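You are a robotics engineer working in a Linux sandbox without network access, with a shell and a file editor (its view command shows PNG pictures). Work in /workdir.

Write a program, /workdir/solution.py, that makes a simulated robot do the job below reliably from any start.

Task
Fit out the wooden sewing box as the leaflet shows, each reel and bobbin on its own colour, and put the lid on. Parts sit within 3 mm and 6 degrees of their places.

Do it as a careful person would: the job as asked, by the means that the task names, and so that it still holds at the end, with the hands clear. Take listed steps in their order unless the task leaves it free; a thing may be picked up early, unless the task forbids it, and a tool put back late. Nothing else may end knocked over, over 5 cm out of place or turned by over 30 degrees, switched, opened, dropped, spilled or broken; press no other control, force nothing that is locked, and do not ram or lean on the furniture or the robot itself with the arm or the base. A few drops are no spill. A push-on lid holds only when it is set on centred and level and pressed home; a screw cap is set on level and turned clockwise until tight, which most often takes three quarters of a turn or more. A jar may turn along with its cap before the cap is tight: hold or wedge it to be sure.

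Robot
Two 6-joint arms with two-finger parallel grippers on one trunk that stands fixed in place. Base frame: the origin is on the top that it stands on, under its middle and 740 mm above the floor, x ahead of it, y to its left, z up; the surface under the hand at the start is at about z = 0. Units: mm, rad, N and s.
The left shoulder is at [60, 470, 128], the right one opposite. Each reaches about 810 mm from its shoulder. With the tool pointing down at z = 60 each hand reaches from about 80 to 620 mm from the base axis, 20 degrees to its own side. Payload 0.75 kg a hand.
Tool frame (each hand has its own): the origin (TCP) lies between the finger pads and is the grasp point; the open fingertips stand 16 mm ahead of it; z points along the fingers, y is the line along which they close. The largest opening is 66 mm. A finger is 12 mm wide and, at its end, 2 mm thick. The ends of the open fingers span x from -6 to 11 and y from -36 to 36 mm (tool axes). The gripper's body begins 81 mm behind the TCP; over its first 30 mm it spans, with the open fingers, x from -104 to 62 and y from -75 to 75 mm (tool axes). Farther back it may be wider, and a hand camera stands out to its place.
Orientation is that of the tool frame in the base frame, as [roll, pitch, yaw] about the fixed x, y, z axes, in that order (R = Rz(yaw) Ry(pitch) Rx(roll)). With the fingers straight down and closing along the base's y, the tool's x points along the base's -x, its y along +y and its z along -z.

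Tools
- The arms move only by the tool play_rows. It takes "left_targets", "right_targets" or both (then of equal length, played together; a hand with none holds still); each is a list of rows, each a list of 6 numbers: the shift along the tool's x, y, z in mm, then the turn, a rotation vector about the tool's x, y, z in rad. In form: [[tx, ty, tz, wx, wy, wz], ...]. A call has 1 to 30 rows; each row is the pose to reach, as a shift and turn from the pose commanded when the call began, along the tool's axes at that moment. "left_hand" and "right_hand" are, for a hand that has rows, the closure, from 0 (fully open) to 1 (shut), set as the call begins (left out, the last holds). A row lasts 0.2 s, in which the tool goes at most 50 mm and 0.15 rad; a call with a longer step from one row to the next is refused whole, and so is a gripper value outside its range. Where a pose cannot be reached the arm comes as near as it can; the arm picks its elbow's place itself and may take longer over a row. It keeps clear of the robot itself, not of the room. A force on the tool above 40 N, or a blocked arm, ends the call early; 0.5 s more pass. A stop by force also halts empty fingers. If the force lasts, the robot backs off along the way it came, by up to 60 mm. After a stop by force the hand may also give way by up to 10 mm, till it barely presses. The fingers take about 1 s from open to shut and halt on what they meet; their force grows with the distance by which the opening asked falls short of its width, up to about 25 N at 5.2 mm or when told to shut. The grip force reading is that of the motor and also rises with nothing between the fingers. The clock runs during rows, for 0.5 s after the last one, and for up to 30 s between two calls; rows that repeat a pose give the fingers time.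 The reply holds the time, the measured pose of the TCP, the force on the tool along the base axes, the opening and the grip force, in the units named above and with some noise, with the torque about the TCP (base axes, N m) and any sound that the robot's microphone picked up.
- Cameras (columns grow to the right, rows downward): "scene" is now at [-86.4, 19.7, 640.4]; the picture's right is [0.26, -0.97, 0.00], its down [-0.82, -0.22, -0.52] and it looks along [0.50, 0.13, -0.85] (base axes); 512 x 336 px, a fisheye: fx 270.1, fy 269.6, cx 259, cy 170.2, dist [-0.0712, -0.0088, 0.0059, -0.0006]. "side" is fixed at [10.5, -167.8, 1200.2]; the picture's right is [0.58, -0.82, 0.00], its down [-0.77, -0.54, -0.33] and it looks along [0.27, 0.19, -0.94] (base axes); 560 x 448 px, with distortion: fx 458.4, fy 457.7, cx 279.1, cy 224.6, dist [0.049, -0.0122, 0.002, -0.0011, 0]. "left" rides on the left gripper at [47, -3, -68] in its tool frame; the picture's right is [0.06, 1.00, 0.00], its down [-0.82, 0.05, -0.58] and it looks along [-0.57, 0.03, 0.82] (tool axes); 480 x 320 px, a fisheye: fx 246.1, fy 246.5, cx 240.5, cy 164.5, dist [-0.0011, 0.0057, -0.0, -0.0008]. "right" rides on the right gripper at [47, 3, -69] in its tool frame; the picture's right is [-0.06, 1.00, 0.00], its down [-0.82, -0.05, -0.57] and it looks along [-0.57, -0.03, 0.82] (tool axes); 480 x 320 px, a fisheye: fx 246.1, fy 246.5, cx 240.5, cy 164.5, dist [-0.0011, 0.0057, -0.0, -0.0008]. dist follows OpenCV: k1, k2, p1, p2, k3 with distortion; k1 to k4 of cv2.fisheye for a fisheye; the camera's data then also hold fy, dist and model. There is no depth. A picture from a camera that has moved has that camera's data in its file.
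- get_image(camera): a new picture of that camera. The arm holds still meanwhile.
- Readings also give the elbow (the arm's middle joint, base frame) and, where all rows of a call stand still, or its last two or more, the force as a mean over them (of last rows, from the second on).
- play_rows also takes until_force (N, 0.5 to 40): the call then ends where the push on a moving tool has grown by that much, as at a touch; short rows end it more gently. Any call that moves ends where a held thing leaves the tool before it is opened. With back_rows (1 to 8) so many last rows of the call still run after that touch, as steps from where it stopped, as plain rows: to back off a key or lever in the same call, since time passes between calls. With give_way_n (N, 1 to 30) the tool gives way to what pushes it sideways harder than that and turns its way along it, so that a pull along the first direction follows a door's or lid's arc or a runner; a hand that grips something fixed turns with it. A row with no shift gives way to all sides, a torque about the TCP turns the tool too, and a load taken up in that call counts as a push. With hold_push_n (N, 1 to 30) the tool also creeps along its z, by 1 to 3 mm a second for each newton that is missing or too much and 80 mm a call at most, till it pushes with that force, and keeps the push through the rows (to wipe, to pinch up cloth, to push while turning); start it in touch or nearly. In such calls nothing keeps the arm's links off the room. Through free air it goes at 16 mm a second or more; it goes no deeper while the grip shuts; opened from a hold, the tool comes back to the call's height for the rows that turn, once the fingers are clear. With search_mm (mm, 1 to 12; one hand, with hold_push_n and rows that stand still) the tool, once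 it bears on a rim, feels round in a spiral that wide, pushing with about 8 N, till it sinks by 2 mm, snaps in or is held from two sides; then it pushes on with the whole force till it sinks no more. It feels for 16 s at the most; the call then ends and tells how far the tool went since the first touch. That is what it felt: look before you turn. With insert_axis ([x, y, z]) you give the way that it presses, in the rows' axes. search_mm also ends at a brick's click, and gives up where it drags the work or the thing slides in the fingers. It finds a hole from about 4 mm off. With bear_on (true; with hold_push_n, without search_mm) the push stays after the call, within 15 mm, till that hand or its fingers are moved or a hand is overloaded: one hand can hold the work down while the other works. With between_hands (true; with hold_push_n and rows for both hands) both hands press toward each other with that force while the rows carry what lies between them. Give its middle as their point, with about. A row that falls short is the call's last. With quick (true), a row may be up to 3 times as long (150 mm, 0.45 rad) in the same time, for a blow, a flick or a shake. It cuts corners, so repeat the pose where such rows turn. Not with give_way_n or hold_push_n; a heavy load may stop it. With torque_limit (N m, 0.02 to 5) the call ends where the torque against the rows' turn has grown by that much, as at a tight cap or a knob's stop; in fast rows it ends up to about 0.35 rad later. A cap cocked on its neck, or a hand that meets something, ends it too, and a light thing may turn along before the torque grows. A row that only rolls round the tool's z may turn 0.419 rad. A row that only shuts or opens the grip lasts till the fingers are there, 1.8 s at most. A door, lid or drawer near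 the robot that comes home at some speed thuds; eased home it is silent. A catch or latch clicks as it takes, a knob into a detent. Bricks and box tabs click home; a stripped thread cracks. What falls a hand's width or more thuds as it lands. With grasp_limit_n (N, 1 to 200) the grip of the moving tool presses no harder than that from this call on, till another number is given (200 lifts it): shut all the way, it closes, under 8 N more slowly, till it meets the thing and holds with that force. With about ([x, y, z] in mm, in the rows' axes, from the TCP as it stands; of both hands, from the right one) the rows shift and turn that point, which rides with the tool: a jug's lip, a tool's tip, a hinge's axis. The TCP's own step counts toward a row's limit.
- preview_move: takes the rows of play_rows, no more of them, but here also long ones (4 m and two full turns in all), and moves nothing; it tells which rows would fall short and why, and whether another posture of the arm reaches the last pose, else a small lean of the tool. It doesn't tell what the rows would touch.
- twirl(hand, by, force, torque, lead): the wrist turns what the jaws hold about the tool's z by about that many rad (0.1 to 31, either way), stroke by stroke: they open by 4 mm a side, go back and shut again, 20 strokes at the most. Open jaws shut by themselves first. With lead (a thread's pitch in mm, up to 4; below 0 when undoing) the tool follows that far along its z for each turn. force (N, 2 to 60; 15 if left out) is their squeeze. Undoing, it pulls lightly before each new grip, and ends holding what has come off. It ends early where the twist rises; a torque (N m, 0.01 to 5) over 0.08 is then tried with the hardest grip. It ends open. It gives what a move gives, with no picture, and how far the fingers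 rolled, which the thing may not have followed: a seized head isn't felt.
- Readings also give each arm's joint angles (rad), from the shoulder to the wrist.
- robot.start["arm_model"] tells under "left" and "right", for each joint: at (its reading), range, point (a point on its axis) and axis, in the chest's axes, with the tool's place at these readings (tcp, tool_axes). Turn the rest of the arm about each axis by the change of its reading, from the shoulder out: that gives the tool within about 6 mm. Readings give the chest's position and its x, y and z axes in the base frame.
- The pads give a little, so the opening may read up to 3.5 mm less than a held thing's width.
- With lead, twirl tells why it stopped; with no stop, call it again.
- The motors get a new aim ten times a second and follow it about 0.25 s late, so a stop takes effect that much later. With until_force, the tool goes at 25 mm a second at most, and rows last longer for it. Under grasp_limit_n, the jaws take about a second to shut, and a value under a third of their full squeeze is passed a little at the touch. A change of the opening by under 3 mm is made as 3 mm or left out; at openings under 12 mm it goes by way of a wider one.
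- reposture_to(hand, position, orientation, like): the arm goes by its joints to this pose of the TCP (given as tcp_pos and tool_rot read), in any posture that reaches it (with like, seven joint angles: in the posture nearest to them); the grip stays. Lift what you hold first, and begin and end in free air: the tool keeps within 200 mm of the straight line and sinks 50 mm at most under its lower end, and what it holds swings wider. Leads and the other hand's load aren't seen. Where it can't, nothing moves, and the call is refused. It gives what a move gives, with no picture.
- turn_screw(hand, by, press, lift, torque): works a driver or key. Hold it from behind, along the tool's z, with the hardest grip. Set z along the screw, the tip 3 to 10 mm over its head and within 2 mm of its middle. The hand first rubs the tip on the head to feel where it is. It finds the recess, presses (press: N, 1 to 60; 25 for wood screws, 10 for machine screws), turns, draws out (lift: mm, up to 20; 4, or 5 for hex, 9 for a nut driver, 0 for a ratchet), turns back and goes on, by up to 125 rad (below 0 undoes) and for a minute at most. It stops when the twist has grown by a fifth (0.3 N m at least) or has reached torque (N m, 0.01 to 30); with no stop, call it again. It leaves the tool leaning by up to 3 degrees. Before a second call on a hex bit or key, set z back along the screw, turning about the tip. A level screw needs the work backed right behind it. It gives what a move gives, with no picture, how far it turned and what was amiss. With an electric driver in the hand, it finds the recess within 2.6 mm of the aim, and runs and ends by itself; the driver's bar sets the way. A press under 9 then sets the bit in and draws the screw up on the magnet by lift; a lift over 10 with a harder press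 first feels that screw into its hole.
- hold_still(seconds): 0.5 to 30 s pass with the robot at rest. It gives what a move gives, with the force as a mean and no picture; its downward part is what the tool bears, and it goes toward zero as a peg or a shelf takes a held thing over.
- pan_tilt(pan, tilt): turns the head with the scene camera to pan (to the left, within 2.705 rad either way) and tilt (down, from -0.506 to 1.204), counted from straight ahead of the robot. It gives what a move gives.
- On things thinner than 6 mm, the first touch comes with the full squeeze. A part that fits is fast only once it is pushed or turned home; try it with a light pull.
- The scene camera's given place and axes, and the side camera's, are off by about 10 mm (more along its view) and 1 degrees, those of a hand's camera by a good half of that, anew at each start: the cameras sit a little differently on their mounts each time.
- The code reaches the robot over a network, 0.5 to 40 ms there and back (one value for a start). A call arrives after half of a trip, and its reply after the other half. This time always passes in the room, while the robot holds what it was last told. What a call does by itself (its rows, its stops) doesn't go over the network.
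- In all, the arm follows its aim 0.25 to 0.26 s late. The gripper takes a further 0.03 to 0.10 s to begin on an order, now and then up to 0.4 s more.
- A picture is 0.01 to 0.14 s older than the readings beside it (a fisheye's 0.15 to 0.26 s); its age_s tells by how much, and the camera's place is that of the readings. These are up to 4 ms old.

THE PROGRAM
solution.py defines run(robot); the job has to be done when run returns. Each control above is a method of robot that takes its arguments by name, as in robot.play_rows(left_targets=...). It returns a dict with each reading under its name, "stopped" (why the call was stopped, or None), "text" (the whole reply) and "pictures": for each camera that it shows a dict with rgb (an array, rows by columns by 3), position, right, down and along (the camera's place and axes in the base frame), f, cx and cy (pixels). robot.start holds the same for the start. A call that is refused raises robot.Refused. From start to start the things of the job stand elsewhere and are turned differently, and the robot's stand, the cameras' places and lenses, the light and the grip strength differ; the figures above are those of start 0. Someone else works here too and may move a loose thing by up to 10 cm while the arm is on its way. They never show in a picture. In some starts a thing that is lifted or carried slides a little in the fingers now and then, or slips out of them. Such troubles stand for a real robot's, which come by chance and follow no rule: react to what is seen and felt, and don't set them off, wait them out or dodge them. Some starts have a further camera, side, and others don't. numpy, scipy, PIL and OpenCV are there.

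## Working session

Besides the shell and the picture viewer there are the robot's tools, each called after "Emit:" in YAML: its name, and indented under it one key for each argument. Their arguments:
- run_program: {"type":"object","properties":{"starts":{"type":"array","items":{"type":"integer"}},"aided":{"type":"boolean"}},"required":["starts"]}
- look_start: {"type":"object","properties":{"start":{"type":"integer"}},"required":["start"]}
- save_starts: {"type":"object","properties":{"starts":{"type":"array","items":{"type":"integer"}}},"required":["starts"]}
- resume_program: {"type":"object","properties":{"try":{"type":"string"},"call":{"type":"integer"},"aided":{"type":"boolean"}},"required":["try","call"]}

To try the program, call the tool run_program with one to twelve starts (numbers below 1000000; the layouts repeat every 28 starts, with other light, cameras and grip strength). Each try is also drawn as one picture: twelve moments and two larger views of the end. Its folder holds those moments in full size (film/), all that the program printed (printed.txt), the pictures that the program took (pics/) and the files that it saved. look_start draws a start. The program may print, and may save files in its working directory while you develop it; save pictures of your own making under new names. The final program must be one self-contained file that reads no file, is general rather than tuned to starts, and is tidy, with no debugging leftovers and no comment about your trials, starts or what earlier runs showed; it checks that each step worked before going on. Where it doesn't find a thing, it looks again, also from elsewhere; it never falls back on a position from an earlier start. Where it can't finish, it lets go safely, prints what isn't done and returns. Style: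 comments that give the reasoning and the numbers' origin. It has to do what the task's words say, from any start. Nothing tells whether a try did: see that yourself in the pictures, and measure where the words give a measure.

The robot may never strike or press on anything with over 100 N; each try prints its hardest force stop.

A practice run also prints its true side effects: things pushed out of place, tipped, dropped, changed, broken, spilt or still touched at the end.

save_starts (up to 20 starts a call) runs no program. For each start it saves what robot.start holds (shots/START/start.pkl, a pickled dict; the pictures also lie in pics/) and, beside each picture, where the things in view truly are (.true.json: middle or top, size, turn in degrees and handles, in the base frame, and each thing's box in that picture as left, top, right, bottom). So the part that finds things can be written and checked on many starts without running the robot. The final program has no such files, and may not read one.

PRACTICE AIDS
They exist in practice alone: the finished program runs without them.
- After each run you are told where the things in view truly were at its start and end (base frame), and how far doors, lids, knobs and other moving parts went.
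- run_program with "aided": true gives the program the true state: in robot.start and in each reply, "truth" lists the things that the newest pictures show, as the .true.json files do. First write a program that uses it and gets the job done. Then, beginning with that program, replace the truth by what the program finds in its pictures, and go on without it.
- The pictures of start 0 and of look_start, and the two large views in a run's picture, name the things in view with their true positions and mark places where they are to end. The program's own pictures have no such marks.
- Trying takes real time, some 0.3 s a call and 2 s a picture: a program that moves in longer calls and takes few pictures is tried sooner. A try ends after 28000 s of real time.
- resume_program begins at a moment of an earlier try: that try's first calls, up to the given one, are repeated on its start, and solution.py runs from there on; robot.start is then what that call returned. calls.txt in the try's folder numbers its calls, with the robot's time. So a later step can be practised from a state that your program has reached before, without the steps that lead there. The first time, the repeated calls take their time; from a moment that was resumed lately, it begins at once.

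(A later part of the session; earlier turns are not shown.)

```bash
cd /workdir; cat src/k_find.py
```

```text
# ----------------------------------------------------------------------------------------------
# Finding the things
# ----------------------------------------------------------------------------------------------
WALL = Shape().solid((0, 300), (-1500, 1500), (0, 1200)).block((6, 300), (-1500, 1500), (0, 1200), FELT, 1, False)
# The rack's three slots lie 32 mm apart; the long divider stands in an outer one. The middle one is
# emptied last: alone in an outer slot, a divider is easily wedged by the rack's own weight.
RACK_SLOTS = [flat_pose(0, y, 8) for y in (-32, 32, 0)]
TABLE_POINTS = np.array([(x, y, 15.0) for x in range(-20, 680, 25) for y in range(-500, 660, 25)])


def lying_pose(part, place, yaw):
    return flat_pose(*place[:2], place[2] + part.width / 2, yaw) @ pose(R=rot((0, part.topples, 0))) @ pose(-UP * part.height / 2)


def group_edges(view, group, T, others):
    """The visible edges of a group of shapes [(shape, place), ...] at T, as those of one thing."""
    parts = []
    for i, (shape, place) in enumerate(group):
        e = visible_edges(view, shape, T @ place, [(s, T @ p) for s, p in group[:i] + group[i + 1:]] + others, 4)
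        parts.append((apply(place, e.P), e.D @ place[:3, :3].T, e.change))
    return Edges(view, *map(np.vstack, zip(*parts)))


class Finder(Worker):
    def __init__(self, robot):
        super().__init__(robot)
        self.lens, self.head_error, self.random = {}, np.eye(4), np.random.default_rng(0)

    def head_view(self):
        """A picture of the whole table, with the arms out of the way."""
        self.robot.pan_tilt(pan=0.0, tilt=1.05)
        self.robot.hold_still(seconds=0.5)
        view = View(self.robot.get_image(camera="scene")["pictures"]["scene"])
        view.T, view.others = self.head_error @ view.T, [self.figure(arm) for arm in self.arms.values()]
        return view

    def calibrate_head(self, view):
        """Put the head's camera right by the box, once the hands have measured where that is."""
        explain(view, view.others)
        for _, T in match(view, [(BOX, np.eye(4))], turned_about(self.rig.box(), (-0.03, 0, 0.03)), 60, 3)[:1]:
            fit = Fit(lambda T: [visible_edges(view, BOX, T, view.others)], T, information(20, 0.015), (4, 3, 2, 2))
            note("head", fit.count, fit.share, gap(fit.T, self.rig.box()) * (1, 1, 1, 57, 57, 57))
            if fit.share > 0.6:
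                self.head_error = self.rig.box() @ inv(fit.T)
                view.T = self.head_error @ view.T

    def find_large(self, view, group, yaws, but, lying=np.eye(4), centres=((330, -300), (330, 0), (330, 300))):
        """The correlation and the pose of a large thing's best match anywhere in the head's view."""
        explain(view, self.room.scene(but) + view.others)
        rough = [found for x, y in centres
                 for found in match(view, group, [flat_pose(x, y, 0, yaw) @ lying for yaw in yaws], 230, 6)]
        fine = [found for _, T in sorted(rough, key=lambda f: -f[0])[:4]
                for found in match(view, group, turned_about(T, np.arange(-2, 3) * 3 * DEG), 16, 4)]
        return max(fine, key=lambda f: f[0], default=(0, None))

    def find_box(self, view, last=None):
        group = [(BOX, np.eye(4))] + [(thing.shape, thing.seat) for thing in self.room.kit if thing.seated]
        yaws = np.arange(24) * 15 * DEG if last is None else heading(last) + np.arange(-4, 5) * 12 * DEG
        score, T = self.find_large(view, group, yaws, [self.room.box, *self.room.kit])
        note("box", score)
        if score < 0.55:
            raise Trouble("the box is not to be seen")
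        self.rig.put_box(T, 20)

    def find_walls(self, view, margin):
        """Put the walls where the view shows them, less a margin. The left arm's foot takes up y to 572 mm."""
        walls = self.room.walls
        for axis in (0, 1):
            at = find_wall(view, axis, self.room.scene(walls.values()) + view.others)
            note("wall", axis, at)
            if at and (axis not in walls or -30 < at - walls[axis].T[axis, 3] < 110):
                wall = walls.setdefault(axis, Thing("wall", WALL))
                wall.T = flat_pose(0, 0, 0, axis * np.pi / 2) @ flat_pose(max(at - margin, 566), 0)

    def find_rack(self, view):
        """Find the rack, with the dividers that have not been taken from it."""
        room = self.room
        slots = {thing: slot for thing, slot in zip(room.kit, RACK_SLOTS) if not thing.handled}
        group = [(RACK, np.eye(4))] + [(thing.shape, slot) for thing, slot in slots.items()]
        score, T = self.find_large(view, group, np.arange(24) * 15 * DEG, [room.rack, *slots])
        note("rack", score)
        if score > 0.5:
            room.rack.T = T
            for thing, slot in slots.items():
                thing.T = T @ slot

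    def find_lid(self, view):
        lid = self.room.kit[-1]
        score, T = self.find_large(view, [(LID, np.eye(4))], np.arange(18) * 10 * DEG, [lid])
        note("lid", score)
        lid.T = T if score > 0.5 else None

    def overview(self, view, margin):
        """Find the large things in the head's view, each in what those before it leave unexplained."""
        room = self.room
        for thing in (room.rack, room.board, room.leaflet, *room.kit):
            thing.T = None
        self.find_rack(view)
        self.find_lid(view)
        score, T = self.find_large(view, [(BOARD, np.eye(4))], np.arange(-3, 4) * 10 * DEG, [room.board])
        room.board.T = T if score > 0.25 else None
        score, T = self.find_large(view, [(LEAFLET, np.eye(4))], np.arange(-3, 4) * 8 * DEG, [room.leaflet], LEAFLET_LEAN, [(540, 40)])
        room.leaflet.T = T if score > 0.35 else None
        self.find_walls(view, margin)

    def calibrate(self, arm, count=6):
        """Look at the box from several sides: that tells the arm's errors, and where the box is."""
        seen = 0
        for turn, slant, distance in ((0, 30, 280), (0.8, 25, 260), (-0.8, 25, 260), (0, 50, 300), (1.6, 20, 230), (-1.6, 20, 230))[:count]:
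            middle = apply(self.rig.box(), (0, 0, 30))
            poses = [camera_pose(middle, bearing(arm.side, middle) + turn * k, (slant + more) * DEG, distance + farther)
                     for k in (1, 0.7) for more, farther in ((0, 0), (12, 0), (12, 50), (25, 50))]
            view = self.go_and_look(arm, poses, (55, 30, 20)[min(seen, 2)])
            seen += bool(view and view.box_fit)
            note("calibrate", arm.side, view and view.box_fit and (view.box_fit.count, round(view.box_fit.share, 2), round(view.box_fit.surprise)))
        return seen

    def showing(self, lens, cameras):
        """How well each of these camera poses shows each of the table's points, from 0 to 1."""
        Q = np.einsum("npi,nij->npj", TABLE_POINTS - cameras[:, None, :3, 3], cameras[:, :3, :3]).astype(np.float32)
        return lens.sees(lens.pixels(Q)) * np.clip((520 - norm(Q, axis=2)) / 150, 0, 1).astype(np.float32)

    def sweep(self, weights, done, in_box=()):
        """Take the pictures that show the most of the table's points by their weights, till done() holds."""
        options = []
        for arm in self.arms.values() if not done() else ():
            poses = np.array([camera_pose(np.array([x, y, 0.0]), bearing(arm.side, (x, y)) + turn, slant * DEG, 320)
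                              for x in range(110, 600, 90) for y in range(-440, 600, 90)
                              for turn in (-1.5, -0.75, 0, 0.75, 1.5) for slant in (10, 30)])
            poses = poses[slack(arm.side, self.rig.joints(arm.side, poses)) > 0.08]
            options.append((arm, poses, self.showing(self.lens[arm.side], poses @ self.rig.mount(arm.side))))
        need, last = np.ones(len(TABLE_POINTS), np.float32), None
        while not done():
            gains = [np.minimum(shown, need) @ weights * (1.5 if arm is last else 1) for arm, _, shown in options]
            (arm, poses, shown), gain = max(zip(options, gains), key=lambda o: o[1].max())
            if gain.max() < 30 * weights.mean():
                return
            order, last = np.argsort(-gain)[:12], arm
            self.park(arm.mate)
            view = self.go_and_look(arm, poses[order])
            shown[order] = 0
            if view:
                self.notice(view, in_box=in_box)
                rays = TABLE_POINTS - view.T[:3, 3]
                clear = cast(self.room.scene(self.room.kit), view.T[:3, 3], unit(rays))[0] > norm(rays, axis=1) - 30
                need = np.maximum(need - self.showing(self.lens[arm.side], view.T[None])[0] * np.where(clear, 0.8, 0.2), 0)
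                note("sweep", arm.side, gain.max(), need.mean())

    def in_view(self, view, shape, T, scene):
        """The share of a shape's edges that the view should show, and from near enough."""
        eye = view.T[:3, 3]
        P = apply(T, shape.edges(apply(inv(T), eye), 8)[0])
        P = P[::len(P) // 150 + 1]
        far = norm(P - eye, axis=1)
        return np.mean(view.sees(view.project(P), 4) & (far < 480) & (cast(scene, eye, unit(P - eye))[0] > far - 12))

    def groups(self, thing):
        """The ways a large thing may look: the rack, with what it still holds, either way round."""
        room = self.room
        if thing is not room.rack:
            return [[(thing, np.eye(4))]]
        inside = [(t, inv(thing.T) @ t.T) for t in room.kit[:3] if t.T is not None and not t.seated]
        inside = [(t, place) for t, place in inside if norm(place[:3, 3]) < 50 and lean(place) < 0.2]
        return [[(thing, np.eye(4))] + [(t, flat_pose(0, 0, 0, turn) @ place) for t, place in inside] for turn in (0, np.pi)]

    def check_large(self, view, thing):
        """Measure the rack, the board, the leaflet or the lid anew if the view shows enough of it."""
        groups = self.groups(thing)
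        scene = self.room.scene([t for t, _ in groups[0]]) + view.others
        seen = self.in_view(view, thing.shape, thing.T, scene)
        if seen < max(0.35, thing.score - 0.15):
            return
        explain(view, scene)
        best = None
        for reach, turns in ((40, (-3, 0, 3)), (125, range(-24, 25, 8))):
            for group in groups:
                shapes = [(t.shape, place) for t, place in group]
                for score, T in match(view, shapes, turned_about(thing.T, np.array(turns) * DEG), reach, 3)[:1]:
                    fit = Fit(lambda T: [group_edges(view, shapes, T, scene)], T, information((5, 5, 1), (0.005, 0.005, 0.05)), (8, 5, 3, 2))
                    note("large", thing.name, reach, seen, score, fit.count, fit.share, gap(fit.T, thing.T)[:2])
                    if score > 0.3 and fit.count > 60 and fit.share > 0.45 and (best is None or fit.share + score > best[0]):
                        best = fit.share + score, fit.T, group
            if best:
                T = step(thing.T, gap(best[1], thing.T) * (1, 1, 0, 0, 0, 1))
                for t, place in best[2]:
                    t.T, t.score = T @ place, seen
                return

    def resting_poses(self, thing, place):
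        """The ways in which a round part may stand or lie at this place."""
        room, part, board = self.room, thing.shape, self.room.board.T
        under = room.scene([*room.kit[:-1], *room.walls.values()])
        level = 500 - np.median([cast(under, np.r_[place[:2] + d, 500], -UP[None])[0][0]
                                 for d in ((7, 0), (-4, 6), (-4, -6))])
        level = 8 if 8 < level < 26 and norm(place[:2] - room.box.T[:2, 3]) > 170 else level
        poses, seat = [flat_pose(*place[:2], level)], room.box.T @ thing.seat
        if norm(place[:2] - seat[:2, 3]) < 20:
            # Caught on the edge of its seat, it leans by about 0.16 rad.
            poses += [seat] + [raised(seat, 4) @ pose(R=rot((0.16 * np.cos(a), 0.16 * np.sin(a), 0))) for a in range(6)]
        if board is not None:
            # On the board a bobbin sits on a collar; over its edge a part leans with one side on the table.
            local = apply(inv(board), place)[:2]
            inside = (104, 123) - np.abs(local)
            if inside.min() > 0 and part.height < 15:
                poses.append(flat_pose(*place[:2], 15))
            for k in np.flatnonzero(np.abs(inside) < part.width / 2 + part.height / 4) if inside.min() > -part.width else ():
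                axis = np.cross(UP, board[:3, k]) * np.sign(local[k])
                poses += [pose((*place[:2], 0.4 * part.width * tilt), rot(axis * tilt)) for tilt in (0.22, 0.36)]
                poses += [flat_pose(*place[:2], 8 - min(level, 8))]
        if part.width < 40:
            poses += [lying_pose(part, (*place[:2], level), k * np.pi / 6) for k in range(6 if part.flips else 12)]
        return poses

    def judge(self, view, thing, poses, reach, scene, count=2):
        """The best few of these poses for a part, slid by up to reach mm and fitted, with scores from 0 to 1."""
        part, judged = thing.shape, [(0.0, poses[0])]
        group, grain = [(part, np.eye(4))], np.clip(norm(poses[0][:3, 3] - view.T[:3, 3]) / view.f, part.width / 20, 2.5)
        found = match_outline(view, part, poses, reach, scene) if part.shiny else match(view, group, poses, reach, grain, scene)
        for likeness, T in found[:count]:
            if likeness > max(0.25, found[0][0] - 0.06 * count) and self.in_view(view, part, T, scene) > 0.6:
                fit = Fit(lambda T: [visible_edges(view, part, T, scene, 1.5)], T, information((3, 3, 0.5), (0.06, 0.06, 0.1)), (3, 2))
                if part.shiny:
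                    score = (likeness + sum(f[0] for f in match(view, group, [T], 1.5 * grain, grain, scene))) / 2
                else:
                    score = 0.65 * likeness + 0.35 * fit.share * min(1, fit.count / 25)
                judged.append((score, fit.T))
        return sorted(judged, key=lambda j: -j[0])

    def backdrop(self, view, but):
        """Explain a view by all but these things. Returns that scene, and where the table and the box show."""
        room, fixed = self.room, self.room.things(but)
        scene = [(t.shape, t.T) for t in fixed] + [(room.feet, np.eye(4)), *view.others]
        explain(view, scene)
        return (scene, np.isin(view.behind, [-1] + [i for i, t in enumerate(fixed) if t is room.board or t.shape is LID]),
                np.isin(view.behind, [i for i, t in enumerate(fixed) if t is room.box or t.seated]))

    def place_of(self, view, uv, scene):
        """Where the middle of a part seen at this pixel would be; None if that is too far off to tell."""
        eye, ray = view.T[:3, 3], view.T[:3, :3] @ view.rays(uv)
        place = eye + ray * (cast(scene, eye, ray[None])[0][0] + 14 / min(ray[2], -0.1))
        near = norm(place - eye) < 470 and -50 < place[0] < 760 and -520 < place[1] < 700 and ray[2] < -0.4
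        return place if near else None

    def confirm(self, view, thing, scene, others):
        """Whether the view shows a part where it was. One that it should show and doesn't is given up."""
        if self.in_view(view, thing.shape, thing.T, scene + others) < 0.85:
            return False
        score, T = self.judge(view, thing, [thing.T], 16, scene)[0]
        if score < thing.shape.clear:
            score, T = max((score, T), self.judge(view, thing, self.resting_poses(thing, thing.middle), 16, scene)[0], key=lambda j: j[0])
        note("check", thing.name, score, thing.score)
        if score > thing.shape.clear - 0.3:
            thing.T = T if score > thing.score - 0.1 else thing.T
            thing.score = min(0.9, max(score, thing.score) + 0.02)
        else:
            thing.score -= 0.2
            if thing.score < thing.shape.clear - 0.3:
                thing.lose()
        return score > thing.shape.clear

    def notice(self, view, but=(), in_box=()):
        """Check all that should be in a picture, and search it for parts that are missing or have moved.

        Only the things in_box are sought in the box as well: its shadows would pass for the dull ones."""
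        room, eye = self.room, view.T[:3, 3]
        for thing in (room.rack, room.board, room.leaflet, room.kit[-1]):
            if thing.T is not None and not thing.seated and thing not in but:
                self.check_large(view, thing)
        held = [arm.held for arm in self.arms.values()]
        parts = [t for t in room.kit if t.shape.round and not t.seated and t not in but and t not in held]
        scene, ground, inside = self.backdrop(view, parts)
        sure = [thing for thing in parts if thing.T is not None and self.confirm(
            view, thing, scene, [(t.shape, t.T) for t in parts if t.T is not None and t is not thing])]
        offers = []
        for thing in [t for t in parts if t not in sure and t.score < 0.85 and not t.shape.shiny]:
            places = [self.place_of(view, uv, scene) for uv in blobs(view, ground | inside & (thing in in_box), thing.shape)]
            places = [p for p in places if p is not None and not any(t.score > 0.82 and norm(
                np.cross(t.middle - eye, unit(p - eye))) < 0.6 * max(t.shape.width, t.shape.height) for t in parts)]
            offers += [(*self.judge(view, thing, self.resting_poses(thing, place), thing.shape.width / 3 + 6, scene)[0], thing)
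                       for place in places[:3]]
        for offer in sorted(offers, key=lambda o: -o[0]):
            self.accept(*offer, parts)
        for thing in [t for t in parts if t.shape.shiny and t not in sure]:
            scene, ground, inside = self.backdrop(view, [thing])
            places = [self.place_of(view, uv, scene) for uv in glints(view, ground | inside & (thing in in_box))]
            for place in [p for p in places if p is not None][:4]:
                score, T = self.judge(view, thing, self.resting_poses(thing, place), 15, scene)[0]
                middle = apply(T, (0, 0, thing.shape.height / 2))
                if room.distances(middle[None, None], np.zeros(1), [thing], [(room.feet, np.eye(4))]).min() > 2.5:
                    self.accept(score, T, thing, ())

    def accept(self, score, T, thing, parts):
        """Take T for a part's pose if that is its best so far, and better than what else was thought to be there."""
        middle = apply(T, (0, 0, thing.shape.height / 2))
        rivals = [t for t in parts if t.T is not None and norm(t.middle - middle) < (t.shape.width + thing.shape.width) * 0.45]
        if score > max([thing.shape.clear - 0.15] + [t.score for t in (thing, *rivals)]) \
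                and all(norm(middle - place) > 15 for place in thing.not_at):
            note("found", thing.name, score, middle.round(), lean(T))
            for rival in rivals:
                rival.lose()
            thing.T, thing.score = T, score

    def close_views(self, point, distance=200, slant=38):
        """Pictures of a point from one side after another, each by the nearer arm if that can."""
        for turn in (0.9, -0.9, 0.0, 1.9, -1.9, np.pi):
            for arm in sorted(self.arms.values(), key=lambda a: norm(point - SHOULDER[a.side])):
                if not arm.held:
                    poses = [camera_pose(point, bearing(arm.side, point) + turn + aside, (slant + more) * DEG, distance + farther)
                             for farther in (0, 40, 90) for more in (0, -14, 12, -28) for aside in (0, 0.3, -0.3)]
                    self.park(arm.mate)
                    view = self.go_and_look(arm, poses)
                    if view:
                        yield view
                        break

    def study(self, thing):
        """Look at a round part from three sides and settle how it stands or lies, if it is there at all."""
        part, middle, views, guesses = thing.shape, thing.middle, [], []
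        for view in self.close_views(middle):
            self.notice(view, [thing])
            scene = self.backdrop(view, [thing])[0]
            if self.in_view(view, part, thing.T, scene) > 0.7:
                views.append((view, scene))
                guesses += self.judge(view, thing, [thing.T, *self.resting_poses(thing, middle)], 16, scene, 3)
            if len(views) == 3:
                break
        if not views:
            return
        # A pose that is right in one picture only has the wrong height or lean: the others show it elsewhere.
        judged = max(([self.judge(view, thing, [T], 4, scene)[0] for view, scene in views]
                      for _, T in sorted(guesses, key=lambda g: -g[0])[:7]), key=lambda js: sum(j[0] for j in js))
        scores, T = np.array([j[0] for j in judged]) + 1e-6, judged[0][1]
        note("study", thing.name, scores, lean(T), T[:3, 3])
        if scores.mean() < part.clear - 0.24:
            thing.not_at.append(middle)
            thing.lose()
        else:
            thing.T = step(T, np.average([gap(j[1], T) for j in judged], 0, scores ** 4))
            thing.score = max(scores.max(), part.clear + 0.05)

    def seek(self, thing):
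        """Look for a thing: round its last place, in the box, then everywhere."""
        room = self.room
        if not thing.shape.round:
            return self.seek_large(thing)
        weights = [np.ones(len(TABLE_POINTS), np.float32)]
        if thing.last is not None:
            weights.insert(0, np.float32(np.exp(-0.5 * (norm((TABLE_POINTS - thing.last[:3, 3])[:, :2], axis=1) / 80) ** 2)))
        for weight in weights:
            self.sweep(weight, lambda: thing.T is not None, [thing] if thing.handled else ())
            if thing.T is None and thing.handled:
                for view in self.close_views(apply(room.box.T, (0, 0, 30)), 260, 18):
                    self.notice(view, in_box=[thing])
                    if thing.T is not None:
                        return
        if thing.T is None:
            thing.not_at.clear()

    def find_fallen(self, thing, views):
        """Search views for a divider or the lid in any pose near its last place. Returns the share met, and the pose.

        Of many random poses the best are kept and scattered anew, ever less widely and on sharper clues."""
        room, part = self.room, thing.shape
        middle, half = np.array(part.solids[0][:3]), np.array(part.solids[0][3:6])
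        along, across = half * (1, 0, 0), half * ((0, 0, 1) if part.flat else (0, 1, 0))
        sides = [(along, across), (across, along), (across - 10 * unit(across), along)]
        lines = np.array([np.linspace(k * a - b, k * a + b, 8) for a, b in sides for k in (-1, 1)])
        outline = lines[:4].reshape(-1, 3)
        for view in views:
            explain(view, room.scene([thing]) + view.others)
        images = [clues(view, part.colour) for view in views]
        last = flat_pose(*apply(thing.last, middle)[:2], 0, heading(thing.last))
        poses = np.array([raised(last, z) @ pose(R=rot((k * (np.pi / 8 if part.flat else 0.03), 0, 0)))
                          for z in (2, 15, 30, 45, 60, 72) for k in range(-4, 4)])
        poses = scattered(poses, 4000, (15, 28, 28), 0.15, self.random)
        for blur, keep, spread in ((5, 1500, 6), (3.5, 600, 4), (2.5, 300, 2.5), (1.5, 100, 1.5), (1.2, 4, 0)):
            poses = poses[np.abs(placed(poses, outline)[..., 2].min(1) - 36) < 38 + blur]
            score = sum(match_plate(view, cv2.GaussianBlur(image, (0, 0), blur) * (blur / 2, blur / 2, 1), lines, poses)
                        for view, image in zip(views, images))
            # Only the best of those that are much alike stays, and none that cuts into something.
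            poses = poses[np.argsort(-score)]
            cells = np.round(np.c_[poses[:, :3, 3] / 3, poses[:, :3, 0] * 40, poses[:, 2, 1:3] * 10] / blur)
            poses = poses[np.sort(np.unique(cells, axis=0, return_index=True)[1])[:3 * keep + 100]]
            d = room.distances(placed(poses, 0.9 * outline), np.zeros(len(outline)), [thing, room.rack]).min(1)
            poses = poses[d > -1 - blur][:keep]
            if spread:
                poses = scattered(poses, 35, spread * np.array([1.5, 1, 1]), spread * np.array([0.04, 0.01, 0.01]), self.random)
        # The notches settle which edge is up, and the slide along it.
        guesses = [T @ pose((slide, 0, 0), rot((roll, 0, 0))) @ pose(-middle)
                   for T in poses for roll in (0, np.pi) for slide in (0, -8, 8, -16, 16)]
        # What slips at once drops back to where it was taken from.
        guesses += [thing.taken_at @ pose((slide, 0, 0)) for slide in (0, -8, 8)]
        others = room.scene([thing])
        fits = [Fit(lambda T: [visible_edges(view, part, T, others + view.others, 4, True) for view in views],
                    T, information(4, 0.1), (4, 3, 2)) for T in guesses if lean(T) < 2.4]
        note("guesses", [(fit.count, round(fit.share, 2), fit.T[:3, 3]) for fit in fits[-3:]])
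        return max(((fit.share, fit.T) for fit in fits if fit.count > 100), key=lambda f: f[0], default=(0, None))

    def seek_large(self, thing):
        """Look for the lid or a divider: round the place where it fell, then with the head and from nearby."""
        room = self.room
        if thing.handled:
            aim = thing.last[:3, 3] * (1, 1, 0) + (0, 0, 30) + self.random.normal(size=3) * (12, 12, 0)
            views = list(itertools.islice(self.close_views(aim, 270, self.random.uniform(22, 36)), 4))
            share, T = self.find_fallen(thing, views) if views else (0, None)
            note("fallen", share, T if T is None else (T[:3, 3], lean(T)))
            if share > 0.6:
                thing.T, thing.score = T, 1.0
                return
        for arm in self.arms.values():
            self.park(arm)
        view = self.head_view()
        if thing.shape is LID:
            self.find_lid(view)
        elif thing.handled:
            score, T = self.find_large(view, [(thing.shape, np.eye(4))], np.arange(18) * 10 * DEG, [thing], LYING_DIVIDER[0])
            note("lying", score)
            thing.last = T if score > 0.6 else thing.last
        else:
            self.find_rack(view)
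        large = thing if thing.shape is LID else room.rack
        large.score = 0.0
        self.examine(large)

    def examine(self, large):
        """Measure a large thing from nearby, if only the head has seen it so far."""
        if large.T is not None and not large.score:
            for view in itertools.islice(self.close_views(large.T[:3, 3], 280, 25), 3):
                self.check_large(view, large)
                if large.score:
                    return

    def find_box_again(self):
        """Someone has moved the box: find it with the head, then with a free hand."""
        for arm in self.arms.values():
            self.park(arm)
        self.find_box(self.head_view(), self.rig.box())
        self.calibrate(next(arm for arm in self.arms.values() if not arm.held), 3)

    def get_ready(self):
        for arm in self.arms.values():
            arm.sync()
            # Something dark behind a finger hides its outline; then the hand turns aside.
            for turn in (0, 0.5, -0.5):
                self.travel(arm, PARK[arm.side] @ flat_pose(0, 0, 0, turn), **arm.opened(FULL_OPENING))
                view = arm.look()
                if arm.learn_mount(view):
                    break
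            # What the camera shows well: 12 px clear of the fingers and of the picture's rim.
            view.free = cv2.erode(view.free.astype(np.uint8), np.ones((25, 25)), borderValue=0) > 0
            self.lens[arm.side] = view
        # Till it is calibrated, the head's camera misplaces the walls by up to 45 mm; then by 15, a hand's by 6.
        view = self.head_view()
        self.find_box(view)
        self.overview(view, 45)
        for arm in self.arms.values():
            self.calibrate(arm)
            self.park(arm)
        self.calibrate_head(view)
        self.overview(view, 15)
        corner = self.go_and_look(self.arms["left"], [camera_pose(np.array([x, y, 0.0]), 0.8, 45 * DEG, 300)
                                                      for y in (560, 520, 470) for x in (560, 500)])
        if corner:
            self.find_walls(corner, 6)
            self.notice(corner)
```

```bash
cd /workdir; cat src/h_room.py src/i_plan.py
```

```text
# ----------------------------------------------------------------------------------------------
# What stands in the room, and how near to it a pose takes the arm
# ----------------------------------------------------------------------------------------------
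def hand_balls(opening):
    """Balls (x, y, z, radius) that cover the hand; those of the body hold 10 mm to spare."""
    balls = []
    for h in (0, 4, 9, 14, 20, 27, 34, 42, 50, 62, 75):
        k = min(h, 50)
        for x in np.linspace(-1.7 - 0.365 * k, 8.5 + 0.2 * k + 0.3 * (h - k), 3 + k // 12):
            for y in (0.1 * k, 2 + 0.45 * k):
                balls += [(x, sign * (opening / 2 + y), 16.5 - h, 0) for sign in (-1, 1)]
    balls += [(x, y, -98, 27) for x in (-12, 12) for y in (-58, -29, 0, 29, 58)]
    balls += [(46, 0, -82, 30), (-76, -12, -122, 42), (-76, 12, -122, 42), (-35, 0, -130, 45), (0, 0, -145, 50)]
    return np.array(balls, float)


def link_balls(side, T, q):
    """Balls that cover the wrist, the forearm and the upper arm for each pose T with joints q.

    The upper arm is a crook, whose corner stands out behind the robot when the arm folds."""
    c, s, cos, sin = np.cos(q[:, 0]), np.sin(q[:, 0]), np.cos(q[:, 1]), np.sin(q[:, 1])
    corner, across = SHOULDER[side] + UPPER_ARM * np.c_[sin * c, sin * s, cos], 30 * np.c_[-s, c, 0 * c]
    elbow, wrist = corner + ELBOW_OUT * np.c_[cos * c, cos * s, -sin], T[:, :3, 3] - HAND * T[:, :3, 2]
    centres = [wrist + k * (elbow - wrist) for k in (0, 0.25, 0.5, 0.75, 1)] + [(corner + SHOULDER[side]) / 2]
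    return np.stack(centres + [corner + across, corner - across], 1), np.array([50.0] * 6 + [32] * 2)


def arm_figure(side, T, q, opening):
    """An arm with its tool at T as a shape, for the other arm to see and to keep clear of."""
    s, sizes = Shape(), [((-30, 30), (-76, 76), (-118, -80)), ((20, 64), (-20, 20), (-110, -62)),
                         ((-105, 45), (-35, 35), (-165, -92)), ((-35, 35), (-35, 35), (-235, -160))]
    for low, high in ((0, 10), (10, 22), (22, 36), (36, 50), (50, 90)):
        h = min(high, 55)
        sizes += [((-2 - 0.365 * h, 9 + 0.2 * h), sorted((k * opening / 2, k * (opening / 2 + 2 + 0.45 * h))),
                   (17 - high, 17 - low)) for k in (-1, 1)]
    for size in sizes:
        s.block(*size, BLACK, 1, False).solid(*size)
    for x, y, z in apply(inv(T), link_balls(side, T[None], q[None])[0][0]):
        s.post(x, y, (z - 40, z + 40), 40)
    return s, T


def outline_balls(part):
    """Points round the underside and the top of a part."""
    if part.round:
        a = np.arange(8) * np.pi / 4
        ring = part.width / 2 * np.c_[np.cos(a), np.sin(a)]
    else:
        x, y = part.solids[0][3:5]
        ring = np.array([(i, j) for i in np.linspace(-x, x, 13) for j in np.linspace(-y, y, 2 + int(y / 15))])
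    return np.array([(*p, z, 0) for p in ring for z in (0, 2 * part.solids[0][5])])


def clearances(shape, T, P, radii):
    """For each set of balls in P (sets x balls x 3), its distance from each solid of a shape, up to 30 mm."""
    S, Q = np.array(shape.solids), apply(inv(T), np.nan_to_num(P))
    half = S[:, 3:6] + S[:, 6:] * (1, 1, 0)
    reach = radii[:, None] + 30
    sets, balls = np.nonzero(((Q > (S[:, :3] - half).min(0) - reach) & (Q < (S[:, :3] + half).max(0) + reach)).all(2))
    result = np.full((len(P), len(S)), 30.0)
    if len(sets):
        x, y, z = (np.abs(Q[sets, balls, k:k + 1] - S[:, k]).astype(np.float32) - S[:, k + 3].astype(np.float32)
                   for k in range(3))
        level = np.hypot(np.maximum(x, 0), np.maximum(y, 0)) + np.minimum(np.maximum(x, y), 0) - S[:, 6].astype(np.float32)
        d = np.hypot(np.maximum(level, 0), np.maximum(z, 0)) + np.minimum(np.maximum(level, z), 0)
        which, first = np.unique(sets, return_index=True)
        result[which] = np.minimum(np.minimum.reduceat(d - radii[balls, None], first), 30)
    return result


class Room:
    def __init__(self, rig):
        self.rig, self.kit = rig, kit()
        self.box, self.rack = Thing("box", BOX), Thing("rack", RACK)
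        self.board, self.leaflet = Thing("board", BOARD), Thing("leaflet", LEAFLET)
        self.walls, self.refused = {}, []
        # By how many mm the fingers open wider than a part, and a plan may cut into the hand's spare room.
        self.gap, self.daring = 15, 0
        # The table, and the mast of the robot's head, which leans back from its foot.
        self.ground = Shape().solid((-900, 900), (-900, 900), (-100, 0))
        self.ground.post(10, 0, (0, 130), 52).post(-20, 0, (0, 700), 45)
        self.feet = Shape().turned(10, 0, [(52, 0), (52, 30), (30, 30), (30, 300), (0, 300)], BLACK, 1)
        for x, y, _ in SHOULDER.values():
            self.feet.post(x, y, (0, 8), 102).post(x, y, (0, 75), 67).post(x, y, (0, 190), 62)
            self.feet.turned(x, y, [(102, 0), (102, 8), (67, 8), (62, 190), (0, 190)], BLACK, 1)

    def things(self, but=()):
        """All things whose places are known; what sits in the box goes with it."""
        self.box.T = self.rig.box()
        for thing in self.kit:
            if thing.seated:
                thing.T = self.box.T @ thing.seat
        return [t for t in (self.box, self.rack, self.board, self.leaflet, *self.walls.values(), *self.kit)
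                if t.T is not None and t not in but]

    def scene(self, but=()):
        return [(t.shape, t.T) for t in self.things(but)]

    def distances(self, P, radii, but=(), more=()):
        scene = [(self.ground, np.eye(4)), *self.scene(but), *more]
        return np.hstack([clearances(shape, T, P, radii) for shape, T in scene])

    def hand_distances(self, side, T, q, balls, but=(), more=()):
        """The distance from every solid for each pose T of a hand covered by these balls."""
        P, (links, radii) = placed(T, balls[:, :3]), link_balls(side, T, q)
        return np.c_[self.distances(np.concatenate([P, links], 1), np.r_[balls[:, 3], radii], but, more),
                     clearances(self.feet, np.eye(4), P, balls[:, 3])]


# ----------------------------------------------------------------------------------------------
# Choosing a grasp
# ----------------------------------------------------------------------------------------------
# The point between the pads that takes a part: the blades' middle, 7.5 mm from their tips.
PAD = np.array([3.0, 0.0, 9.0])
# A carried part's underside passes 12 mm over the box's rim.
CARRY_LEVEL = RIM + 12
TILTS = np.array([0, 8, -8, 16, -16, 24, -24, 32, -32, 40, -40, 46, -46, 52]) * DEG


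def opening_to_take(room, span):
    return min(span + room.gap, FULL_OPENING)


def opening_to_leave(span):
    return span + 4


def above(T, thing_T):
    """The tool's pose T, raised till the part that it holds at thing_T can be carried."""
    return T + np.outer([0, 0, 1, 0], [0, 0, 0, 1]) * max(CARRY_LEVEL - thing_T[2, 3], 25)


def way_in(T):
    """The step that takes a tool at T 1 mm higher without moving it across its pads."""
    way = UP - T[:3, 1] * T[2, 1]
    return way / max(way[2], 0.5)


def grasps(part, holds=None, tilts=TILTS, shallow=False):
    """Poses of the tool on a part [grasp, alike, 4, 4] and their costs.

    Poses that are alike differ by a turn of the part that makes no difference to it.
    A shallow grasp, 4 mm nearer to the tips, keeps them off the table under a lying part."""
    if part.round:
        spins = [np.arange(24) * np.pi / 12]
    else:
        spins = [(a, a + np.pi) for a in (np.arange(12) * np.pi / 12 if part is LID else (0,))]
    poses, costs = [], []
    for rank, (x, z) in enumerate(holds or part.holds):
        for tilt in tilts:
            R = pointing(0, tilt)
            G = pose((x, 0, z) - R @ (PAD + 4 * UP * shallow), R)
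            poses += [[flat_pose(0, 0, 0, a) @ G for a in alike] for alike in spins]
            # The camera measures a held part best from a little to the side.
            costs += [12 * (tilt - 3 * DEG) ** 2 * (2 if tilt < 0 else 1) + (abs(x) / 15 if x else rank)] * len(spins)
    return np.array(poses), np.array(costs)


def span_of(part, G):
    """How much of a part lies between the pads of a tool at G, in the part's axes."""
    return part.height if abs(G[2, 1]) > 0.7 else part.width


def end_grasps(part):
    """As grasps, with the pads on a lying part's two ends."""
    turns = [rot((k * np.pi / 2, 0, 0)) for k in (-1, 1)]
    ends = [pose(UP * part.height / 2 - R @ (PAD + 4 * UP * (part.width < 25)), R) for R in turns]
    return np.array([[flat_pose(0, 0, 0, a) @ G for a in np.arange(36) * np.pi / 18] for G in ends]), np.zeros(2)


def edge_grasps(part):
    """As grasps, with the fingertips on a lying divider's two long edges, 1 mm short of its far face."""
    turns = [rot((-np.pi / 2, 0, 0)) @ rot((0, 0, a)) for a in (0, np.pi)]
    places = np.linspace(-1, 1, 9) * (part.half_length - 12)
    poses = [pose((x, 1, part.height / 2) - R @ (PAD[0], 0, 16.5), R) for x in places for R in turns]
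    return np.array([[G, flat_pose(0, 0, 0, np.pi) @ G] for G in poses]), np.repeat(np.abs(places) / 15, 2)


def squared(part, T):
    """A round part's pose, spun so that its y axis is level: pads that close along y are level then."""
    if not part.round or lean(T) < 0.05:
        return T
    y = unit(np.cross(UP, T[:3, 2]))
    return pose(T[:3, 3], np.stack([np.cross(y, T[:3, 2]), y, T[:3, 2]], 1))


def pose_costs(room, side, tools, thing, thing_T, opening, more=(), lenient=False, stretch=0):
    """What speaks against each of many tool poses at a part; infinite where the arm can't work so.

    stretch weighs against a straight elbow, with which the tool jumps about by 2.5 mm from aim to aim.
    A plan that is under way is judged leniently, so that each new measurement doesn't upset it."""
    T = tools.reshape(-1, 4, 4)
    lifted = above(T, thing_T)
    q, q_lifted = room.rig.joints(side, T), room.rig.joints(side, lifted)
    spare = np.minimum(slack(side, q), slack(side, q_lifted))
    cost, ok = np.full(len(T), np.inf), np.flatnonzero(spare > (0 if lenient else 0.02))
    if len(ok):
        d = room.hand_distances(side, T[ok], q[ok], hand_balls(opening), [thing], more)
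        # As a folded arm lifts, its elbow swings back toward the wall; that gets 5 mm more.
        links = link_balls(side, lifted[ok], q_lifted[ok])
        d = np.hstack([d] + [clearances(wall.shape, wall.T, *links) - 5 for wall in room.walls.values()])
        cost[ok] = (np.maximum(7 - d, 0) ** 2).sum(1) / 5 + np.maximum(20 - d, 0).sum(1) / 100
        cost[ok] += 150 * np.maximum(0.2 - spare[ok], 0) ** 2 + 0.05 * q[ok, 5] ** 2
        cost[ok] += stretch * np.maximum(1.25 - q[ok, 2], 0) ** 2 + 20 * np.minimum(q[ok, 1] + 0.35, 0) ** 2
        cost[ok[d.min(1) < (-1.5 if lenient else 0.5) - room.daring]] = np.inf
    for refused_side, refused in room.refused:
        off = T - refused
        alike = (norm(off[:, :3, 3], axis=1) < 20) & (norm(off[:, :3, :3], axis=(1, 2)) < 0.4)
        cost[alike & (side == refused_side)] += 30 if lenient else np.inf
    return cost.reshape(tools.shape[:-2])


def leave_costs(room, side, tools, thing, goal, onto, span, lenient=False):
    """What speaks against each of many tool poses for leaving a thing at goal."""
    part, opening = thing.shape, opening_to_leave(span)
    if onto != "seat":
        return pose_costs(room, side, tools, thing, goal, opening, lenient=lenient)
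    stretch = 12 if part.round else 25 if part is LID else 50
    return pose_costs(room, side, tools, thing, goal, opening, lenient=lenient, stretch=stretch) \
        + 40 * lean(goal) + 2 * (goal[2, 3] - thing.seat[2, 3] - part.leaves[0][2, 3])


class Plan:
    """Take a thing with the tool at take (in the thing's axes), and bring it to goal with the tool at leave.

    There it is fitted in its "seat", set on the "table", or passed to the other "hand"."""

    def __init__(self, cost, side, span, take, leave, goal, onto):
        self.cost, self.side, self.span = cost, side, span
        self.take, self.leave, self.goal, self.onto = take, leave, goal, onto


def plans(room, thing, start, goals, onto, sides=("left", "right"), more=(), among=None):
    """The ways to bring a thing from start to one of the goals in one grasp, the best first."""
    part, found, lying = thing.shape, [], lean(start) > 1
    G, base = among or grasps(part, shallow=lying and part.width < 25)
    flip, span = pose((0, 0, part.height), rot((np.pi, 0, 0))), span_of(part, G[0, 0])
    for side in sides:
        for turn in (np.eye(4), flip) if part.flips and lying else (np.eye(4),):
            take = pose_costs(room, side, start @ turn @ G, thing, start, opening_to_take(room, span), more)
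            ok = np.flatnonzero(np.isfinite(take.min(1)))
            for goal in goals if len(ok) else ():
                leave = leave_costs(room, side, goal @ G[ok], thing, goal, onto, span)
                for i, row in zip(ok, leave + base[ok, None] / (1 if onto == "seat" else 4)):
                    k = take[i].argmin()
                    found += [Plan(take[i, k] + row[j], side, span, turn @ G[i, k], G[i, j], goal, onto)
                              for j in np.argsort(row)[:2] if np.isfinite(row[j])]
    return sorted(found, key=lambda p: p.cost)


def seat_goals(room, thing):
    return [room.rig.box() @ thing.seat @ leave for leave in thing.shape.leaves]


def cheapest(options):
    return options[0].cost if options else np.inf


def free_spots(room, thing, sides, count):
    """Places on the table with room for the hand round them, which these arms reach at their ease."""
    spots = np.array([(x, y, 30.0) for x in range(140, 480, 20) for y in range(-320, 500, 20)])
    room_left = room.distances(spots[:, None], np.array([40.0]), [thing])[:, 1:].min(1)
    cost = np.where(room_left > thing.shape.width / 2 - 10, (30 - room_left) / 10, np.inf)
    for side in sides:
        cost += np.maximum(np.abs(norm((spots - SHOULDER[side])[:, :2], axis=1) - 390) - 70, 0) / 25
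    chosen = []
    while len(chosen) < count and np.isfinite(cost.min()):
        chosen.append(spots[cost.argmin(), :2])
        cost[norm(spots[:, :2] - chosen[-1], axis=1) < 55] = np.inf
    return chosen


def by_table(room, thing, start, side, count=6):
    """The best first move for standing a round part on the table, from where this arm can seat it."""
    best, seat = None, seat_goals(room, thing)
    goals = [flat_pose(*p) for p in free_spots(room, thing, {side, "left" if start[1, 3] > 0 else "right"}, count)]
    firsts = plans(room, thing, start, goals, "table")
    for goal in goals:
        first = next((p for p in firsts if p.goal is goal), None)
        if first and (best is None or first.cost < best.cost):
            first.cost += cheapest(plans(room, thing, goal, seat, "seat", [side])) + 6
            best = first if best is None or first.cost < best.cost else best
    return [best] if best and np.isfinite(best.cost) else []


def by_turning(room, thing, start):
    """The best move for laying a lying part down where, and pointing so that, it can be stood up."""
    part, side = thing.shape, "left" if start[1, 3] > -30 else "right"
    steep, goals = grasps(part, tilts=TILTS[-5:], shallow=part.width < 25), []
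    for p in free_spots(room, thing, [side], 5):
        for yaw in np.arange(8) * np.pi / 4:
            goal = flat_pose(*p, part.width / 2, yaw) @ pose((-part.height / 2, 0, 0), rot((0, np.pi / 2, 0)))
            goals.append((cheapest(plans(room, thing, goal, [flat_pose(*p)], "table", [side], among=steep)), goal))
    holds = [(0, part.height * k) for k in (0.5, 0.3, 0.7)[:3 if part.height > 30 else 1]]
    across, found = grasps(part, holds, np.add.outer((-90, 90), np.arange(-48, 49, 4)).ravel() * DEG, part.width < 25), []
    for later, goal in sorted(goals, key=lambda g: g[0])[:6]:
        for among in (across, end_grasps(part)) if np.isfinite(later) else ():
            for plan in plans(room, thing, start, [goal], "table", among=among)[:1]:
                plan.cost += later
                found.append(plan)
    return sorted(found, key=lambda p: p.cost)


def by_hand(room, thing, start, side):
    """The best first move for passing a divider in the air to the arm on this side."""
    part, giver, best = thing.shape, "left" if side == "right" else "right", None
    goals = [flat_pose(x, 0, CARRY_LEVEL + 20, np.pi / 2) for x in (260, 330, 400)]
    ends = grasps(part, [(k * (part.half_length - 22), part.holds[0][1]) for k in (-1, 1)])
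    firsts = plans(room, thing, start, goals, "hand", [giver], among=ends) if lean(start) < 1 else []
    if not firsts:
        # One hand has its edges and the other is to have its faces: it is passed lying over halfway.
        goals = [flat_pose(x, 0, CARRY_LEVEL + 30) @ pose(R=rot((k * 40 * DEG, 0, 0))) for x in (300, 380) for k in (-1, 1)]
        firsts = plans(room, thing, start, goals, "hand", [giver], among=edge_grasps(part))
    # The giver has to lean well away toward its own side, to leave room for the taker.
    away = np.sign(SHOULDER[giver][1])
    for first in sorted(firsts, key=lambda p: p.cost - 0.2 * away * apply(p.goal @ p.leave, (0, 0, -100))[1])[:14]:
        T = first.goal @ first.leave
        figure = arm_figure(giver, T, room.rig.joints(giver, T), opening_to_leave(first.span))
        first.cost += cheapest(plans(room, thing, first.goal, seat_goals(room, thing), "seat", [side], [figure]))
        best = first if best is None or first.cost < best.cost else best
    return [best] if best and np.isfinite(best.cost) else []


def next_move(room, thing):
    """The best next move that brings a thing toward its seat, or None."""
    part, start, seats = thing.shape, squared(thing.shape, thing.T), seat_goals(room, thing)
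    options = plans(room, thing, start, seats, "seat")[:1] if lean(start) < (0.1 if part.round else 1) else []
    G, base = grasps(part)
    ease = {side: min((leave_costs(room, side, seat @ G, thing, seat, "seat", part.width).min(1) + base).min() for seat in seats)
            for side in SHOULDER}
    for side in sorted(ease, key=ease.get):
        # A second grasp is a risk of its own: it pays only if it eases the seating by much.
        if ease[side] + 10 < cheapest(options) and part is not LID:
            options += by_table(room, thing, start, side) if part.round else by_hand(room, thing, start, side)
            options.sort(key=lambda p: p.cost)
    if not options and part.round:
        options = by_turning(room, thing, start) if lean(start) > 1 else plans(room, thing, start, seats, "seat")
    return options[0] if options else None
```

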